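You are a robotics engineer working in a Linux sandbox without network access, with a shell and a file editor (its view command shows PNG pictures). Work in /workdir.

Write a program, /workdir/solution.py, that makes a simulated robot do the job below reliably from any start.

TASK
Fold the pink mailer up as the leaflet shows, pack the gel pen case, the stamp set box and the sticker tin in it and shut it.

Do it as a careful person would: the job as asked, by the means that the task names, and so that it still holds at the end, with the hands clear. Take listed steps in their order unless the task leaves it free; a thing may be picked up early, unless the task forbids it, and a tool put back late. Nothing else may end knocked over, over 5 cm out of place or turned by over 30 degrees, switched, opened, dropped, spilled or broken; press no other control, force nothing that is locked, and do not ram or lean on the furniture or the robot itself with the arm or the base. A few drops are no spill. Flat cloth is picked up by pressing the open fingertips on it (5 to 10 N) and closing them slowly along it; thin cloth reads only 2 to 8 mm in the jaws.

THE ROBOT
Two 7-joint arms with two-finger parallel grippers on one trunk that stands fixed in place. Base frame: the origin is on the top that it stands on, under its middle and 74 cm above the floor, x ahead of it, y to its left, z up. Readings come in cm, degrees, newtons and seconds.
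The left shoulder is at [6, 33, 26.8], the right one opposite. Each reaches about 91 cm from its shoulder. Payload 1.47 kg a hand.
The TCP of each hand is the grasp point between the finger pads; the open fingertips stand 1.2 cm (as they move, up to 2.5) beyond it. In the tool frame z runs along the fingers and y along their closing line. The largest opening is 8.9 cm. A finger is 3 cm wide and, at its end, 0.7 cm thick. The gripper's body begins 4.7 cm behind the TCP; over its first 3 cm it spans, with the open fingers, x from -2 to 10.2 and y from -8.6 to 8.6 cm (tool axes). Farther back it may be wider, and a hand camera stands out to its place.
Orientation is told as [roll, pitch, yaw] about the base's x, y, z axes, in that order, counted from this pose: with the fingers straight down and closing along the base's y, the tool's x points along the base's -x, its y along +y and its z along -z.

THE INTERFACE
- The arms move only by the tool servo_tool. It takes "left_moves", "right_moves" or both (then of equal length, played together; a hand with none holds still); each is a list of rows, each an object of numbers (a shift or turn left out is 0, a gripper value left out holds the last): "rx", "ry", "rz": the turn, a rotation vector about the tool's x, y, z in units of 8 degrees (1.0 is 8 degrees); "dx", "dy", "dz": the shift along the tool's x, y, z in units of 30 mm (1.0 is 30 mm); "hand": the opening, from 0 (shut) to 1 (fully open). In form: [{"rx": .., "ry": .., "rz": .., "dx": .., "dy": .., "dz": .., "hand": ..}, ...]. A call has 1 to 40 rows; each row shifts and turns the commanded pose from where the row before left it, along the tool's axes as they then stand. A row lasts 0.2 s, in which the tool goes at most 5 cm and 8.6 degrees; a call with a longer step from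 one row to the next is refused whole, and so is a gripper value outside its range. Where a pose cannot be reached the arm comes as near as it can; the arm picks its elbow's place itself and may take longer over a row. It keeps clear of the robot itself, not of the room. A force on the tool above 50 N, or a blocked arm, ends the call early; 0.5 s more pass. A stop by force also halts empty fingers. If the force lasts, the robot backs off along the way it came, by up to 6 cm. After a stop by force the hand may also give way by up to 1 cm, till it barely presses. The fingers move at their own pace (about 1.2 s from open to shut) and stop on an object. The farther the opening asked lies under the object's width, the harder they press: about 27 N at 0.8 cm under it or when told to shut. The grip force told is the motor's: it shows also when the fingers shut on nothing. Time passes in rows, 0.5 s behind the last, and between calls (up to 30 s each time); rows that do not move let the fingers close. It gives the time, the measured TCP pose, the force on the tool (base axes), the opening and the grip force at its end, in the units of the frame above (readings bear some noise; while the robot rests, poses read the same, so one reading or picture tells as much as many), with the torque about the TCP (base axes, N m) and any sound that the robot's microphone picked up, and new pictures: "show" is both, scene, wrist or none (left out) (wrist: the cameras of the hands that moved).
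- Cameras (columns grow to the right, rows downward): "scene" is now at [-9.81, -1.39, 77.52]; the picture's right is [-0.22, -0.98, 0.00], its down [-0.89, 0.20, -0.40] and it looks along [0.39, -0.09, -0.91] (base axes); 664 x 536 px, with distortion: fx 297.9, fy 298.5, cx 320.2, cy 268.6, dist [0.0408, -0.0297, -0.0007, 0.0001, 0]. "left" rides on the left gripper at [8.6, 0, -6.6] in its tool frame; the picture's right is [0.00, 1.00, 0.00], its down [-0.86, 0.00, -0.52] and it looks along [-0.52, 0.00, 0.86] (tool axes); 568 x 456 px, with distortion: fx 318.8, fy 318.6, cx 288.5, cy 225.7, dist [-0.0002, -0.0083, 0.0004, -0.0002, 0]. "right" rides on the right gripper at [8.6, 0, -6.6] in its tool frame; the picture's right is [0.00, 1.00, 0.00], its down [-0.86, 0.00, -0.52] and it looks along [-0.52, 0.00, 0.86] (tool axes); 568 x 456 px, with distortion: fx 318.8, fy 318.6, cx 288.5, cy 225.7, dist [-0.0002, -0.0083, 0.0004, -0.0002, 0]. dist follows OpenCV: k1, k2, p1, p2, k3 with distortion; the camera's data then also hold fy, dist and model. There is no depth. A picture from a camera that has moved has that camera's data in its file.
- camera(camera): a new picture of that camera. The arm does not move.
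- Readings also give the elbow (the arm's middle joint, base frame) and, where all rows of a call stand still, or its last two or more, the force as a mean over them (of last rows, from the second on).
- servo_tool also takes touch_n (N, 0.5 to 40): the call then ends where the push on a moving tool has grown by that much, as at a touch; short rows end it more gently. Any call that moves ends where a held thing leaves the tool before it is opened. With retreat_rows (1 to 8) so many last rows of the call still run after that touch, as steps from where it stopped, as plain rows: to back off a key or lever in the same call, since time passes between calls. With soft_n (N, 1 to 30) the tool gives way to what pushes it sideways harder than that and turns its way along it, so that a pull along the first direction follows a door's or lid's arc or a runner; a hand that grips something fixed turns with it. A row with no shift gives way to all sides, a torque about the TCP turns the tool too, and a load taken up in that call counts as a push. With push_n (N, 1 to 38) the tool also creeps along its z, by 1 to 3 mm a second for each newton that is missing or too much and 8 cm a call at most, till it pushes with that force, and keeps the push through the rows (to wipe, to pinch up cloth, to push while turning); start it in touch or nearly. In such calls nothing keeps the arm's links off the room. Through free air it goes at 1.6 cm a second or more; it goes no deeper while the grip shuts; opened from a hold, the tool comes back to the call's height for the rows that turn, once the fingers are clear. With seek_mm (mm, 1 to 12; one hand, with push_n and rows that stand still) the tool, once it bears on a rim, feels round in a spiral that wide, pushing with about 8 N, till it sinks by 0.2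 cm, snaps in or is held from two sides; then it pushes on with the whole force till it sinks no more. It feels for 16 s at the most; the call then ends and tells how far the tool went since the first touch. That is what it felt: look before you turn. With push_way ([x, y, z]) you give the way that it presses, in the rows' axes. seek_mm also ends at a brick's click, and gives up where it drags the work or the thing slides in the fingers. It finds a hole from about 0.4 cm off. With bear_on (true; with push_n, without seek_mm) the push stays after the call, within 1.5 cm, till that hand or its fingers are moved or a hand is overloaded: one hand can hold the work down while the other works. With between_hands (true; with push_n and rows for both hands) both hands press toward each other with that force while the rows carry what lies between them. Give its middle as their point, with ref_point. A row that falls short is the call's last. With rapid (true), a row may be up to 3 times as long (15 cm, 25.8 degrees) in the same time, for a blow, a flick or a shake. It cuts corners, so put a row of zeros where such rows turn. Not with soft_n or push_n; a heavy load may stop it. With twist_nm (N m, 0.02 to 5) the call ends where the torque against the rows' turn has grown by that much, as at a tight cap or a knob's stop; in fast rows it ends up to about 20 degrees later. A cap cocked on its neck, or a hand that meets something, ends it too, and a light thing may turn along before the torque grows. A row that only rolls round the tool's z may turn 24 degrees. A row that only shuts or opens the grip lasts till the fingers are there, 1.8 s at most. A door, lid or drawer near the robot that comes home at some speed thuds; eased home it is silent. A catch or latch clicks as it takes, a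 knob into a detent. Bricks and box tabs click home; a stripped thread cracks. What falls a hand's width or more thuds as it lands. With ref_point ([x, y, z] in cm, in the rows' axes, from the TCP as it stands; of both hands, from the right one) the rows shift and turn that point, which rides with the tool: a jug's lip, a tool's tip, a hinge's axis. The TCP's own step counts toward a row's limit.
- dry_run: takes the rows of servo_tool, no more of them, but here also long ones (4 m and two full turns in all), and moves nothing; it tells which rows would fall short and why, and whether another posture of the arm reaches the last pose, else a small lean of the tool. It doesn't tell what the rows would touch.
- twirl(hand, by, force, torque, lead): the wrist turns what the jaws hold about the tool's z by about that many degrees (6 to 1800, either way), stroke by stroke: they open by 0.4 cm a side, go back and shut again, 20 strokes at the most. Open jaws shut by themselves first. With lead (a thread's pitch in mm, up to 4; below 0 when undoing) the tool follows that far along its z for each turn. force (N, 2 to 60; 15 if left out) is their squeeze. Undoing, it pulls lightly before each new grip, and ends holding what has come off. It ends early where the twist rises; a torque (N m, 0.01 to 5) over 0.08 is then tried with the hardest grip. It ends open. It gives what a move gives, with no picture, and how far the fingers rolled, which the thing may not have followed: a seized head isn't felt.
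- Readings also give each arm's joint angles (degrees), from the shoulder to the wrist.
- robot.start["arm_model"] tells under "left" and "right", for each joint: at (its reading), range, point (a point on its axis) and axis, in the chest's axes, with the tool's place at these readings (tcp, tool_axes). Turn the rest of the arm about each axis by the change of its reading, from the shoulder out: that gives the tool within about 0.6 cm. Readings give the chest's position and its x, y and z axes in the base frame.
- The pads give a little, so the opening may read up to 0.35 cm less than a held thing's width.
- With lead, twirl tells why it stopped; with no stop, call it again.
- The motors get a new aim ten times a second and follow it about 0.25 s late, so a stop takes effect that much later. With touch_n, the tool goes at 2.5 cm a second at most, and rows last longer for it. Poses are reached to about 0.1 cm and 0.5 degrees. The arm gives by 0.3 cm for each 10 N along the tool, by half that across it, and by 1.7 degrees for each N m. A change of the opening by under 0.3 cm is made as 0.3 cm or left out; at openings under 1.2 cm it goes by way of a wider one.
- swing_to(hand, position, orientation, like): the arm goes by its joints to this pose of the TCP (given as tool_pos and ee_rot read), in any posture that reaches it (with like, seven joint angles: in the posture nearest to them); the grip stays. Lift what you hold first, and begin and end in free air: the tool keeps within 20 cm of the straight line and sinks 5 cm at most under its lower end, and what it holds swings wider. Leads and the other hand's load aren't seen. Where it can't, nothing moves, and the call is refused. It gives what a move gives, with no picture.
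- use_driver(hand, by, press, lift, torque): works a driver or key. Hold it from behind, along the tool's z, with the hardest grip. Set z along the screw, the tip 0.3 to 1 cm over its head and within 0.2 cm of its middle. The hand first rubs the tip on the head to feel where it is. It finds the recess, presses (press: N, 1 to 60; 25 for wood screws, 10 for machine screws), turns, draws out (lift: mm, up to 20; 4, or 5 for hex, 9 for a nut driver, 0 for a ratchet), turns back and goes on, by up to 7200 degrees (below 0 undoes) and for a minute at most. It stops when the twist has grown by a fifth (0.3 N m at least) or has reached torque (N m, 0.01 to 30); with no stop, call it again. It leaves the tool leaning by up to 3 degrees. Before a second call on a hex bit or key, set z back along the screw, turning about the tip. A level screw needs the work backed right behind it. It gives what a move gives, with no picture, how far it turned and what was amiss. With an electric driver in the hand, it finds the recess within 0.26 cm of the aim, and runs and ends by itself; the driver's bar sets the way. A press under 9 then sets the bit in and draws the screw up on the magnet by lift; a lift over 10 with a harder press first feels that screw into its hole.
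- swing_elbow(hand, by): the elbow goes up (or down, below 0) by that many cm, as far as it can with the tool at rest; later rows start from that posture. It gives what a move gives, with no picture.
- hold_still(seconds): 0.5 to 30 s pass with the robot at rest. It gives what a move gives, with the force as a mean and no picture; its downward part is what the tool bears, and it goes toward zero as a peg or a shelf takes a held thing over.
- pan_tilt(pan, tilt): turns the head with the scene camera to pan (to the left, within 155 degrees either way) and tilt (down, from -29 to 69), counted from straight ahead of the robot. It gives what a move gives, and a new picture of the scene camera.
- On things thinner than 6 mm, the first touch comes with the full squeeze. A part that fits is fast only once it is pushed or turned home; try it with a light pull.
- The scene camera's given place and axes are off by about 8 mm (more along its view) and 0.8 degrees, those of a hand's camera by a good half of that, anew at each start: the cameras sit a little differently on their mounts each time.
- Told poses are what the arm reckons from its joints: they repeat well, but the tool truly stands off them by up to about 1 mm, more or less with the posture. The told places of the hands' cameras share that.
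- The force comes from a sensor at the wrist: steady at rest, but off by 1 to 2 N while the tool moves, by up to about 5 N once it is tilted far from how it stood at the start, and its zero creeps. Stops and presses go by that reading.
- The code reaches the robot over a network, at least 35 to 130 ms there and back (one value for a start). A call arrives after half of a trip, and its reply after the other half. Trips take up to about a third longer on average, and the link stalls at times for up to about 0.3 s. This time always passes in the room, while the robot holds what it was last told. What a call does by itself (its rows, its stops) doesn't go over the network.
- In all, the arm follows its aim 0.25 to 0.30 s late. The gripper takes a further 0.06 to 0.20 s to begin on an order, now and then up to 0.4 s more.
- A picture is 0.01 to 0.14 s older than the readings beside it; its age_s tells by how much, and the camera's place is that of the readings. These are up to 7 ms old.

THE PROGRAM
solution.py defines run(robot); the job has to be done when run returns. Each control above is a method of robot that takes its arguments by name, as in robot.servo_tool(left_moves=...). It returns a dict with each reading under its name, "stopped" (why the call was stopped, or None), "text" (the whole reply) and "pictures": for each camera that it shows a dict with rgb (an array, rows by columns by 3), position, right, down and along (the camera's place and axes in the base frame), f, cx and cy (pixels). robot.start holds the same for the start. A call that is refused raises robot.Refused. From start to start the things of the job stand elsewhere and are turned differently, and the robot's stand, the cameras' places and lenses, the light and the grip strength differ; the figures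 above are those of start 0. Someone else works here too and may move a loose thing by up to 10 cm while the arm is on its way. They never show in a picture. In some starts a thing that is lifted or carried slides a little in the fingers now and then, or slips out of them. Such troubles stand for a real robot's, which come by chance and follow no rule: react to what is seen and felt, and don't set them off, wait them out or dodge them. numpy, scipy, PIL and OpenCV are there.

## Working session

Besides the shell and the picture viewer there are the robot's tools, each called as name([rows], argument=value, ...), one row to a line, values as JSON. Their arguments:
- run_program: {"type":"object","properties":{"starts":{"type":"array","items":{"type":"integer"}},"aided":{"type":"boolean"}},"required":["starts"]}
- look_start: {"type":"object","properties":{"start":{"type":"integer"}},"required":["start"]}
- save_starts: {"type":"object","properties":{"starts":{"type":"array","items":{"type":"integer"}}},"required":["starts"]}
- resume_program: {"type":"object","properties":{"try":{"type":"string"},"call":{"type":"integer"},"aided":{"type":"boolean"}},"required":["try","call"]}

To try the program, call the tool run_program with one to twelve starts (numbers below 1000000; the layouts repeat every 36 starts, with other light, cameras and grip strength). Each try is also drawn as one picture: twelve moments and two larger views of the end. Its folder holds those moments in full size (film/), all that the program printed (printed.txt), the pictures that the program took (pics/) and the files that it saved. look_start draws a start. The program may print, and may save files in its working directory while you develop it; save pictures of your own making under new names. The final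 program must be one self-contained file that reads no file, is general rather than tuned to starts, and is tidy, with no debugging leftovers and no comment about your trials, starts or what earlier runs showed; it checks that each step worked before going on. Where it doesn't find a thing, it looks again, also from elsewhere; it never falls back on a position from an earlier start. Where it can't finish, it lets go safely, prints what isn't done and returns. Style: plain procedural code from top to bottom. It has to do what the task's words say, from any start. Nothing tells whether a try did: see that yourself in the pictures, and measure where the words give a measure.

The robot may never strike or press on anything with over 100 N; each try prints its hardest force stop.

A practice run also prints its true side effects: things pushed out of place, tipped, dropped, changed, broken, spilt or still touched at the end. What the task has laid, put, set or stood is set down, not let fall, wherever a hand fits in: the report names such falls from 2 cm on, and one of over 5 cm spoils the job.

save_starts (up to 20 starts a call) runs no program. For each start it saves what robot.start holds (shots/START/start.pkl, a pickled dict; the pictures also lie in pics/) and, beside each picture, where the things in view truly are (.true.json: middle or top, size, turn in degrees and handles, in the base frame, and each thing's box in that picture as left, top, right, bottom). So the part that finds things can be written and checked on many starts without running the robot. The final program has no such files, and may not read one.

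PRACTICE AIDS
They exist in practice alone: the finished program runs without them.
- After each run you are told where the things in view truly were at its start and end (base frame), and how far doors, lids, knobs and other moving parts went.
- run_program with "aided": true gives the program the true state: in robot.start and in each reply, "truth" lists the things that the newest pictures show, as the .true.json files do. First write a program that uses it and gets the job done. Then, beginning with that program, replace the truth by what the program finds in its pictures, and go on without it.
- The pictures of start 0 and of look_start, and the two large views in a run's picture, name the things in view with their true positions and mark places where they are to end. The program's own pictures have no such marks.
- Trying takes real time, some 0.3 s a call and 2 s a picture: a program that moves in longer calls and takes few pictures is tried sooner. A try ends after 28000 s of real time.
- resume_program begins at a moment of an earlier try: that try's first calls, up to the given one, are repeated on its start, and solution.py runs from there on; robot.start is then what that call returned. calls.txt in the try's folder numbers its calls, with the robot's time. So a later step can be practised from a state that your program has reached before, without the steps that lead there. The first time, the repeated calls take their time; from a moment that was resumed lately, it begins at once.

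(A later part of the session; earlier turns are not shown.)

```bash
cd /workdir; wc -l src/*.py; ls dev; cat dev/mk.py; cat dev/dev.py
```

```text
  243 src/a_core.py
  182 src/b_arm.py
   49 src/c_blank.py
  253 src/d_sight.py
  142 src/e_ways.py
  204 src/f_plan.py
  740 src/g_steps.py
 1813 total
dev.py
dev0.py
e1.py
e10.py
e11.py
e12.py
e13.py
e2.py
e3.py
e4.py
e5.py
e6.py
e7.py
e8.py
e9.py
ed.py
f1.py
f10.py
f11.py
f2.py
f3.py
f4.py
f5.py
f6.py
f7.py
f8.py
f9.py
fz.py
g1.py
geo.py
h1.py
ik1.py
keys.pkl
lay.py
lib0.py
log.txt
lw.sh
m046.pkl
maps.py
mk.py
mock.py
mont.py
off.py
ortho.py
p0.py
p1.py
p2.py
p3.py
q0.py
q1.py
q10.py
q2.py
q3.py
q4.py
q5.py
q6.py
q7.py
q8.py
q9.py
r1.py
r10.py
r2.py
r3.py
r4.py
r5.py
r6.py
r7.py
r8.py
r9.py
sh.py
sm.py
surveys.pkl
t.py
t1.py
t2.py
t3.py
tape.py
v1.py
x1.py
x2.py
x3.py
x4.py
x5.py
x6.py
x7.py
x8.py
# mk.py [RUN:CALL] [watch=a,b] [old=f,g] [files] : joins src and dev helpers into solution.py
# old=f,g : keep the replayed run's own source, and take only these functions from src
import sys, glob, re
new = ''.join(open(f).read() for f in sorted(glob.glob('../src/*.py')))
src = new + open('dev.py').read()
for a in sys.argv[1:]:
    if a.startswith('watch='): src += f'WATCH = {tuple(a[6:].split(","))!r}\n'
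    elif a.startswith('old='):
        tail = src[src.rindex('REPLAY = ('):]
        src = open(glob.glob(f'../runs/{run}*/solution.py')[0]).read() + tail
        for n in a[4:].split(','):
            r = new[new.index(f'def {n}('):]; src += '\n' + r[:re.search(r'\n\n\n(?=\S)|\n*\Z', r).start()] + f'\nif {n!r} in TRACED: _traced({n!r})\n'
    elif ':' in a: run = a.split(':')[0]; src += f'REPLAY = ({run!r}, {a.split(":")[1]})\n'
    else: src += open(a).read()
open('../solution.py', 'w').write(src); compile(src, 'solution.py', 'exec')

import builtins, pickle, time as _time
_log = open('log.txt', 'w')
NCALL = [0]
def note(*a):
    if TAPE: return
    builtins.print(f"[{STATE['reply'].get('time', 0):.0f}s c{NCALL[0]}]", *a, file=_log, flush=True)
TRACED = ('raise_front', 'raise_back', 'fold_ears', 'take_ears', 'roll_side', 'take_side', 'bend_lid_back', 'pack_item', 'shut', 'fold_wing', 'tuck_flap', 'press_lid', 'drag')
REPLAY = None; WATCH = (); TAPE = []; STAGE = ['']
def _pack(out):
    if isinstance(out, dict) and out.get('pictures'):
        return dict(out, pictures={k: dict(p, rgb=cv2.imencode('.png', p['rgb'])[1].tobytes()) for k, p in out['pictures'].items()})
    return out
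def _unpack(out):
    if isinstance(out, dict) and out.get('pictures'):
        return dict(out, pictures={k: dict(p, rgb=cv2.imdecode(np.frombuffer(p['rgb'], np.uint8), 1)) for k, p in out['pictures'].items()})
    return out
def _record(n, out):
    with open('tape.pkl', 'ab') as f: pickle.dump((n, out), f)
class Spy:
    def __init__(s, r): s.r = r; s.Refused = r.Refused; s.start = r.start
    def __getattr__(s, n):
        f = getattr(s.r, n)
        def g(**k):
            while TAPE and TAPE[0][0] == 'peek': _record(*TAPE.pop(0)); NCALL[0] += 1
            NCALL[0] += 1
            if TAPE:
                m, out = TAPE.pop(0); assert m == n, (m, n, NCALL); _record(m, out); out = _unpack(out)
                if not TAPE: builtins.print('--- live', NCALL[0], STATE['reply']['time'], s.r.start.get('time'), file=_log, flush=True)
                if isinstance(out, str): raise s.Refused(out)
            else:
                try: out = f(**k)
                except s.Refused as why: _record(n, str(why)); raise
                _record(n, _pack(out))
            if n == 'camera': STATE['truth'] = out.get('truth', [])
            return out
        return g
def begin(robot):
    start = robot.start
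    if REPLAY:
        import glob
        with open(glob.glob(f'/workdir/runs/{REPLAY[0]}*/tape.pkl')[0], 'rb') as f: TAPE.extend(pickle.load(f) for _ in range(REPLAY[1] + 1))
        start = _unpack(TAPE.pop(0)[1])
    _record('start', _pack(start))
    STATE['robot'] = Spy(robot); STATE['reply'] = start
    load_arms(start)
    STATE['aim'] = {h: (measured(h), opening(h)) for h in HANDS}
def peek(tag='', camera='scene'):
    if TAPE: return
    NCALL[0] += 1; STATE['truth'] = STATE['robot'].r.camera(camera=camera).get('truth', []); _record('peek', None)
    B = STATE['box']; s = ' ' + tag
    for h in HANDS:
        p = apply(inverse(B) @ measured(h), [0, 0, tip_length(opening(h))]); f = B[:3, :3].T @ force(h)
        s += f' {h[0].upper()}({p[0]:.1f} {p[1]:.1f} {p[2]:.2f} w{opening(h):.1f} F {f[0]:.0f} {f[1]:.0f} {f[2]:.0f})'
    note(s, _off(B), *[f'{_short(k)}={v:.{1 if k in ("front", "back") else 0}f}' for k, v in sorted(true_folds().items()) if abs(v - STATE['folds'].get(k, 0)) > 2.5 or k in ('front', 'back')])
_move_hands = move_hands
def move_hands(ways, *a, **k):
    if TAPE or STAGE[-1] not in WATCH: return _move_hands(ways, *a, **k)
    for targets in zip(*ways.values()):
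        ok = _move_hands({h: [t] for h, t in zip(ways, targets)}, *a, **k); peek()
        if not ok: return False
    return True
def true_folds():
    out = {}
    for t in STATE.get('truth', []):
        if 'now' in t:
            n = t['name'][12:].replace('left', '#').replace('right', 'left').replace('#', 'right')
            for a, b in (('front wall', 'front'), ('back wall', 'back'), ('tuck flap', 'tuck'), ('outer wall', 'outer'), ('inner wall', 'inner'), ('wall top', 'top'), ('lid wing', 'wing')): n = n.replace(a, b)
            out[n] = t['now']
    return out
_short = lambda k: "".join(w[0] for w in k.split()) if " " in k else k
def _off(B, name='pink mailer', turn_=90):
    m = next((t for t in STATE.get('truth', []) if t['name'] == name), None)
    if not m: return '?'
    c = apply(inverse(B), m['centre']); return f"({c[0]:.1f} {c[1]:.1f} z{m['centre'][2]:.1f} y{(m['yaw']-turn_-yaw_of(B)+90)%180-90:.0f} t{m['tilt']})"
def check_item(name, I, off): note('  item fit', round(STATE['fit'], 2), 'off', round(off, 1), 'true at', _off(I, name, 0))
_take = take_picture
def take_picture(hand):
    p = _take(hand); q = {k: v for k, v in p.items() if k not in ('rgb', 'red', 'blue', 'light', 'pink', 'free')}
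    import sys; fr = sys._getframe(1); names = []
    while fr and len(names) < 4: names.append(f'{fr.f_code.co_name}'); fr = fr.f_back
    q.update(png=cv2.imencode('.png', p['rgb'])[1].tobytes(), tag='<'.join(n for n in names if n not in ('look', '_look', 'check')), call=NCALL[0], truth=STATE['truth'], folds=true_folds(), box=STATE.get('box'), guess=dict(STATE['folds']), mount=dict(STATE['mount']))
    with open('shots.pkl', 'ab') as f: pickle.dump(q, f)
    return p
_look = look
def look(hand, loose=(), picture=None):
    before = STATE['box']; ok = _look(hand, loose, picture); d = inverse(before) @ STATE['box']; tf = true_folds()
    note(f"look {hand[0]} {'ok' if ok else 'BAD'} {STATE['share']:.2f} moved({d[0,3]:.1f} {d[1,3]:.1f} {yaw_of(d):.0f})", *[f"{_short(n)}={STATE['folds'].get(n, 0):.0f}" for n in loose], '| true', _off(STATE['box']),
         *[f'{_short(k)}={v:.0f}' for k, v in tf.items() if k in loose or abs(v - STATE['folds'].get(k, 0)) > 4])
    return ok
def _traced(name):
    f = globals()[name]
    def g(*a, **k):
        note('==', name, *[x for x in a if isinstance(x, str)]); STAGE.append(name)
        try: return f(*a, **k)
        finally: STAGE.pop()
    globals()[name] = g
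for _n in TRACED: 
    if _n in globals(): _traced(_n)
```

```bash
cd /workdir; cat src/a_core.py src/b_arm.py
```

```text
import re

import numpy as np
import cv2
from scipy import ndimage
from scipy.spatial.transform import Rotation

# Lengths are in cm, angles in degrees, forces in newtons. A pose is a 4 x 4 matrix.
HANDS = ('left', 'right')
SIDE = {'left': 1, 'right': -1}
OTHER = {'left': 'right', 'right': 'left'}
X, Y, Z = np.eye(3)
FULL = 8.88
TOOL_DOWN = np.diag([-1.0, 1.0, -1.0])
STATE = {'clicks': 0, 'mount': {hand: np.zeros(6) for hand in HANDS}, 'folds': {}, 'items': {}, 'pinch': 4.0}


class Trouble(Exception):
    """A step has failed and cannot be made good."""


# ---------------------------------------------------------------- geometry

def sin(a):
    return np.sin(np.radians(a))


def cos(a):
    return np.cos(np.radians(a))


def unit(v):
    return np.asarray(v, float) / np.linalg.norm(v)


def turn(axis, angle):
    return Rotation.from_rotvec(np.radians(angle) * np.asarray(axis, float)).as_matrix()


def pose(position, axes=np.eye(3)):
    T = np.eye(4)
    T[:3, :3] = axes
    T[:3, 3] = position
    return T


def shift(x=0.0, y=0.0, z=0.0):
    return pose([x, y, z])


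def about(point, axis, angle):
    """The turn about an axis through a point."""
    R = turn(axis, angle)
    return pose(np.asarray(point, float) - R @ point, R)


def flat_pose(x, y, yaw, z=0.0):
    return pose([x, y, z], turn(Z, yaw))


def yaw_of(T):
    return np.degrees(np.arctan2(T[1, 0], T[0, 0]))


def apply(T, points):
    return np.asarray(points, float) @ T[:3, :3].T + T[:3, 3]


def carried(frames, points):
    """Points as they lie in each of many frames."""
    return np.einsum('nij,kj->nki', frames[:, :3, :3], np.asarray(points, float)) + frames[:, None, :3, 3]


def inverse(T):
    return pose(-T[:3, :3].T @ T[:3, 3], T[:3, :3].T)


def tool_axes(wrist_side, camera_side):
    """Tool axes with the wrist and the camera towards the given sides of the fingertips."""
    z = -unit(wrist_side)
    x = unit(camera_side - z * np.dot(camera_side, z))
    return np.column_stack([x, np.cross(z, x), z])


def tip_length(width):
    """How far the fingertips stand beyond the TCP at this opening."""
    return np.sqrt(5.5 ** 2 - (width / 2 - 0.9) ** 2) - 3.0


def fingers_at(point, axes, width=0.0, spot=(0.0, 0.0)):
    """The waypoint (pose, opening) that puts a spot (tool x, y) of the fingertips' plane on a point."""
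    return pose(np.asarray(point, float) - axes @ [spot[0], spot[1], tip_length(width)], axes), width


def placed(T, waypoints):
    return [(T @ P, width) for P, width in waypoints]


# ---------------------------------------------------------------- moving

def measured(hand):
    reply = STATE['reply']
    axes = Rotation.from_euler('xyz', reply[hand + '_ee_rot'], degrees=True).as_matrix() @ TOOL_DOWN
    return pose(reply[hand + '_tool_pos'], axes)


def force(hand):
    return np.array(STATE['reply'][hand + '_wrist_force'], float)


def opening(hand):
    return STATE['reply'][hand + '_gripper_width']


def joints(hand):
    return np.array(STATE['reply'][hand + '_joint angles'], float)


def aim(hand):
    """The waypoint that the hand was last told."""
    return STATE['aim'][hand]


def take_measured_aim(hand):
    STATE['aim'][hand] = measured(hand), STATE['aim'][hand][1]


def split_into_rows(ways, step, swivel):
    """Waypoints for every row, per hand, from the hands' aims along their ways."""
    last = {hand: aim(hand) for hand in ways}
    rows = {hand: [] for hand in ways}
    for targets in zip(*ways.values()):
        legs = {}
        for hand, (T, width) in zip(ways, targets):
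            start = last[hand][0]
            legs[hand] = T[:3, 3] - start[:3, 3], Rotation.from_matrix(start[:3, :3].T @ T[:3, :3]).as_rotvec(), width
        count = int(max(max(1, np.ceil(np.linalg.norm(d) / step - 1e-6), np.ceil(np.degrees(np.linalg.norm(r)) / swivel - 1e-6))
                        for d, r, _ in legs.values()))
        for hand, (d, r, width) in legs.items():
            start, start_width = last[hand]
            for k in np.arange(1, count + 1) / count:
                axes = start[:3, :3] @ Rotation.from_rotvec(k * r).as_matrix()
                rows[hand].append((pose(start[:3, 3] + k * d, axes), start_width + k * (width - start_width)))
            last[hand] = rows[hand][-1]
    return rows


def row_between(a, b):
    step = inverse(a[0]) @ b[0]
    values = np.r_[step[:3, 3] / 3.0, Rotation.from_matrix(step[:3, :3]).as_rotvec(degrees=True) / 8.0]
    row = dict(zip(('dx', 'dy', 'dz', 'rx', 'ry', 'rz'), map(float, values)))
    if abs(a[1] - b[1]) > 1e-6:
        row['hand'] = float(np.clip(b[1] / FULL, 0, 1))
    return row


def take_reply(reply):
    STATE['reply'] = reply
    STATE['clicks'] += sum(line.count('click') for line in reply['text'].splitlines() if line.startswith('heard'))
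    return reply


def move_hands(ways, step=3.0, swivel=8.0, carrying=False, resumes=3, **options):
    """Takes one or both hands along their waypoints. Tells whether they got to the end."""
    rows = split_into_rows(ways, step, swivel)
    count = len(next(iter(rows.values())))
    for first in range(0, count, 40):
        moves = {}
        for hand in rows:
            part = [aim(hand)] + rows[hand][first:first + 40]
            moves[hand + '_moves'] = [row_between(a, b) for a, b in zip(part, part[1:])]
            STATE['aim'][hand] = part[-1]
        reply = take_reply(STATE['robot'].servo_tool(**moves, **options))
        if reply['stopped']:
            note('stopped:', reply['stopped'])
            # A stop drops the aims of both hands. One for card that parts from the fingers does no harm.
            row = re.search(r'row (\d+)', reply['stopped'])
            at = min(first + (int(row.group(1)) if row else 40), count) - 1
            rest = {hand: rows.get(hand, [aim(hand)] * count)[at:] for hand in HANDS}
            for hand in HANDS:
                STATE['aim'][hand] = measured(hand), rest[hand][0][1]
            if carrying or not resumes or 'left the tool' not in reply['stopped']:
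                return False
            return move_hands(rest, step, swivel, resumes=resumes - 1, **options)
        short = [hand for hand in rows if pose_gap(measured(hand), aim(hand)[0]) > 2.5 + 0.1 * np.linalg.norm(force(hand))]
        for hand in short:
            note('short:', hand, round(pose_gap(measured(hand), aim(hand)[0]), 1), joints(hand), [l for l in reply['text'].splitlines() if not l.startswith(('left_', 'right_', 'chest', 'head', 'time', 'truth'))])
            take_measured_aim(hand)
        if short:
            return False
    return True


def pose_gap(A, B):
    """The distance between two poses, a degree counting as 0.2 cm."""
    step = inverse(A) @ B
    return np.linalg.norm(step[:3, 3]) + 0.2 * np.degrees(Rotation.from_matrix(step[:3, :3]).magnitude())


def move(hand, way, step=3.0, swivel=8.0, **options):
    return move_hands({hand: way}, step, swivel, **options)


def nudge(hand, offset, step=3.0, **options):
    T, width = aim(hand)
    return move(hand, [(pose(offset) @ T, width)], step, **options)


def grip(hand, width):
    """Opens or shuts the fingers and gives the opening that they reach."""
    STATE['aim'][hand] = aim(hand)[0], width
    if take_reply(STATE['robot'].servo_tool(**{hand + '_moves': [{'hand': float(width / FULL)}, {'dx': 0.0}]}))['stopped']:
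        note('grip stopped', STATE['reply']['stopped'])
        aims = {h: [aim(h)] * 4 for h in HANDS}
        for h in HANDS:
            take_measured_aim(h)
        move_hands(aims)
    return opening(hand)


def wait(seconds):
    take_reply(STATE['robot'].hold_still(seconds=float(seconds)))


def lag(hand):
    """How far a hand stands above the pose that it was told."""
    return measured(hand)[2, 3] - aim(hand)[0][2, 3]


def press_down(hand, push, give=0.0):
    """Lowers a hand that hovers just over something until it bears on it with this force, or as nearly as the arm's give allows.
    It may yield (cm for each newton) to what pushes it sideways."""
    zero = force(hand)
    nudge(hand, -0.7 * Z, 0.35)
    for _ in range(9):
        felt = force(hand) - zero
        down, aside = np.clip(min((push - felt[2]) / 30, 3.1 - lag(hand)), 0, 0.6), give * felt[:2]
        if down < push / 200 and np.linalg.norm(aside) < 0.12:
            break
        nudge(hand, [*aside, -down], 0.3)
    return force(hand)[2] - zero[2] > 0.6 * push


# ---------------------------------------------------------------- the arms' reach

SHORTEST, UPRIGHT_SHORTEST, LONGEST = 14.5, 11.5, 62.0


def load_arms(start):
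    chest = pose(start['chest position'], np.array(start['chest axes']).T)
    STATE['arms'] = {}
    for hand in HANDS:
        model = start['arm_model'][hand]
        axes = np.array([unit(a) for a in model['axis']]) @ chest[:3, :3].T
        cross = np.array([np.cross(np.eye(3), a) for a in axes])
        tool = chest @ pose(model['tcp'], Rotation.from_matrix(np.array(model['tool_axes']).T).as_matrix())
        STATE['arms'][hand] = dict(at=np.array(model['at']), range=np.array(model['range']), axes=axes, cross=cross,
                                   cross2=cross @ cross, points=apply(chest, model['point']), tool=tool)


def forward(hand, angles):
    """The tool's pose and the joints' points and axes at these joint angles."""
    arm = STATE['arms'][hand]
    change = np.radians(angles - arm['at'])[:, None, None]
    turns = np.eye(3) + np.sin(change) * arm['cross'] + (1 - np.cos(change)) * arm['cross2']
    R, p, points, axes = np.eye(3), np.zeros(3), np.empty((7, 3)), np.empty((7, 3))
    for i in range(7):
        points[i], axes[i] = R @ arm['points'][i] + p, R @ arm['axes'][i]
        R = R @ turns[i]
        p = points[i] - R @ arm['points'][i]
    return pose(p, R) @ arm['tool'], points, axes


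def solve_joints(hand, T, angles, rounds=40, settle=0):
    """Joint angles near the given ones that reach a pose, or None. The first `settle` rounds also ease the posture."""
    low, high = (STATE['arms'][hand]['range'] + [4, -4]).T
    for k in range(rounds):
        now, points, axes = forward(hand, angles)
        error = np.r_[T[:3, 3] - now[:3, 3], 25 * cv2.Rodrigues(T[:3, :3] @ now[:3, :3].T)[0].ravel()]
        size = np.linalg.norm(error)
        if size < 0.1 and k >= settle:
            return angles
        J = np.vstack([np.cross(axes, now[:3, 3] - points).T, 25 * axes.T])
        J_inv = J.T @ np.linalg.inv(J @ J.T + 2.0 * np.eye(6))
        change = J_inv @ error * min(1, 12 / (size + 1e-9))
        if k < settle:
            ease = -0.3 * ((2 * angles - low - high) / (high - low)) ** 5 - np.radians(angles) * [0, 0, 0.1, 0, 0.03, 0, 0]
            change += ease - J_inv @ (J @ ease)
        angles = np.clip(angles + np.degrees(change), low, high)
    return None


def strain(hand, angles):
    low, high = STATE['arms'][hand]['range'].T
    return np.sum(((2 * angles - low - high) / (high - low)) ** 6) + np.radians(angles) ** 2 @ [0, 0, 0.3, 0, 0.05, 0, 0]


def posture_for(hand, T):
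    """Easy joint angles for a pose, or None."""
    arm = STATE['arms'][hand]
    wrist = apply(T, [0, 0, -25]) - arm['points'][0]
    bearing = np.degrees(np.arctan2(wrist[1], wrist[0])) * np.sign(arm['axes'][0][2])
    found = []
    for twist, bend in ((0, 70), (70, 70), (-70, 70), (0, -20)):
        for roll in (-100, 100):
            found.append(solve_joints(hand, T, np.array([bearing, 10, 0, 90, twist, bend, roll], float), 60, 35))
    return min((angles for angles in found if angles is not None), key=lambda angles: strain(hand, angles), default=None)


def swing(hand, waypoint):
    """Goes by the joints to a waypoint in free air, in an easy posture."""
    T, width = waypoint
    angles = posture_for(hand, T)
    if angles is None:
        note('no posture', hand, T[:3, 3])
        return False
    orientation = Rotation.from_matrix(T[:3, :3] @ TOOL_DOWN).as_euler('xyz', degrees=True)
    try:
        take_reply(STATE['robot'].swing_to(hand=hand, position=T[:3, 3].tolist(), orientation=orientation.tolist(), like=angles.tolist()))
    except STATE['robot'].Refused as why:
        note('swing refused', hand, why)
        return False
    if STATE['reply']['stopped'] or pose_gap(measured(hand), T) > 1.0:
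        note('swing stopped', STATE['reply']['stopped'])
        take_measured_aim(hand)
        return False
    STATE['aim'][hand] = T, aim(hand)[1]
    return True


def untwist(hand):
    """Where a free arm has wound itself into a strained posture, swings it into an easy one, high over the table."""
    here, now = aim(hand), strain(hand, joints(hand))
    if now < 0.7:
        return
    above = eased(hand, (shift(z=max(40 - here[0][2, 3], 0)) @ here[0], here[1]))
    angles = posture_for(hand, above[0])
    if angles is not None and strain(hand, angles) < now - 0.45:
        note('untwist', hand, joints(hand).round(), angles.round())
        move(hand, [above], 4.5)
        swing(hand, above)
        move(hand, [here], 4.5)


def shoulder(hand):
    return STATE['arms'][hand]['points'][0]


def stretch(hand, T):
    """How far the middle of the wrist is from the shoulder, for one pose of the tool or for many."""
    z = T[..., :3, 2]
    line = T[..., :3, 3] - 26.9 * z - shoulder(hand)
    along = np.sum(line * z, axis=-1)
    return np.hypot(along, np.linalg.norm(line - along[..., None] * z, axis=-1) - 7.6)


def wrist_roll(hand, T):
    """How far the camera's side is turned from the way that the arm points."""
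    out = T[..., :2, 3] - 26.9 * T[..., :2, 2] - shoulder(hand)[:2]
    return (np.degrees(np.arctan2(T[..., 1, 0], T[..., 0, 0]) - np.arctan2(out[..., 1], out[..., 0])) + 180) % 360 - 180


def eased(hand, waypoint):
    """The waypoint, with the wrist leaning towards the shoulder as far as the arm's length asks."""
    T, width = waypoint
    tips = apply(T, [0, 0, tip_length(width)])
    for _ in range(90):
        if stretch(hand, T) <= LONGEST:
            break
        T = about(tips, unit(np.cross(shoulder(hand) - tips, T[:3, 2])), 0.5) @ T
    return T, width


def polar(hand, T, roll):
    """A pose as seen from the shoulder: bearing, distance, height, the camera's roll (near the given one) and the lean."""
    x, y, z = T[:3, 3] - shoulder(hand) * [1, 1, 0]
    bearing = np.degrees(np.arctan2(y, x))
    axis = np.cross(-Z, T[:3, 2])
    lean = axis / np.sinc(np.arccos(np.clip(-T[2, 2], -1, 1)) / np.pi)
    heading = yaw_of(Rotation.from_rotvec(-lean).as_matrix() @ T[:3, :3])
    return np.array([bearing, np.hypot(x, y), z, roll + (heading - bearing - roll + 180) % 360 - 180, *lean[:2]])


def round_shoulder(hand, start, end, height=0.0):
    """A way between two waypoints that goes round the shoulder, no lower than a height."""
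    roll = wrist_roll(hand, start[0])
    if abs(roll) > 120 and pose_gap(start[0], measured(hand)) < 3:
        roll = SIDE[hand] * joints(hand)[6]
    ends = np.array([polar(hand, start[0], roll), polar(hand, end[0], wrist_roll(hand, end[0]))])
    ends[:, 2] = np.maximum(ends[:, 2], height)
    count = 2 + int(np.max(np.abs(ends[1] - ends[0])[:4] / [12, 12, 12, 30]))
    way = []
    for bearing, distance, z, roll, *lean in np.linspace(*ends, count):
        axes = Rotation.from_rotvec([*lean, 0]).as_matrix() @ turn(Z, bearing + roll + 180) @ TOOL_DOWN
        way.append(eased(hand, (pose(shoulder(hand) * [1, 1, 0] + [distance * cos(bearing), distance * sin(bearing), z], axes), end[1])))
    return way + [end] if pose_gap(way[-1][0], end[0]) > 0.1 else way


def travel(hand, waypoint, height=0.0, step=4.5, carrying=False):
    """Takes a hand through free air to a waypoint, no lower than a height on the way."""
    way = round_shoulder(hand, aim(hand), waypoint, height)
    if move(hand, way, step, 8.4, carrying=carrying):
        return True
    above = max(way[-2:], key=lambda w: w[0][2, 3]) if height else waypoint
    return not STATE['reply']['stopped'] and swing(hand, above) and move(hand, [waypoint], step, carrying=carrying)


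def hand_balls(width):
    """Balls (middle in the tool's frame, radius) that cover a hand and its wrist."""
    tip = tip_length(width)
    fingers = [(x, s * (width / 2 + y), tip - z, r) for s in (1, -1)
               for x, y, z, r in ((0.8, 0.3, 0.7, 1.0), (-0.8, 0.3, 0.7, 1.0), (0, 0.6, 2.2, 1.7), (0, 1.0, 4.2, 1.8), (0, 2.6, 6.3, 2.0))]
    return np.array(fingers + [(0, 0, -6.5, 2.8), (0, 4.5, -7.5, 2.4), (0, -4.5, -7.5, 2.4), (8.8, 0, -6.8, 3.0), (6, 0, -10, 3.0),
                               (-3.5, 0, -10.6, 3.0), (0, 0, -11.5, 5.0), (0, 0, -17, 4.8), (0, 0, -22, 4.8), (0, 0, -27, 5.2)])


def robot_balls(hand):
    """Balls in the base frame that cover an arm as it stands."""
    balls = hand_balls(opening(hand))
    _, points, _ = forward(hand, joints(hand))
    chain = [points[0] * [1, 1, 0], points[0], points[3], points[5], points[6]]
    links = [np.r_[p, 6.5] for a, b in zip(chain, chain[1:]) for p in np.linspace(a, b, 8)]
    return np.vstack([np.c_[apply(measured(hand), balls[:, :3]), balls[:, 3]], links])
```

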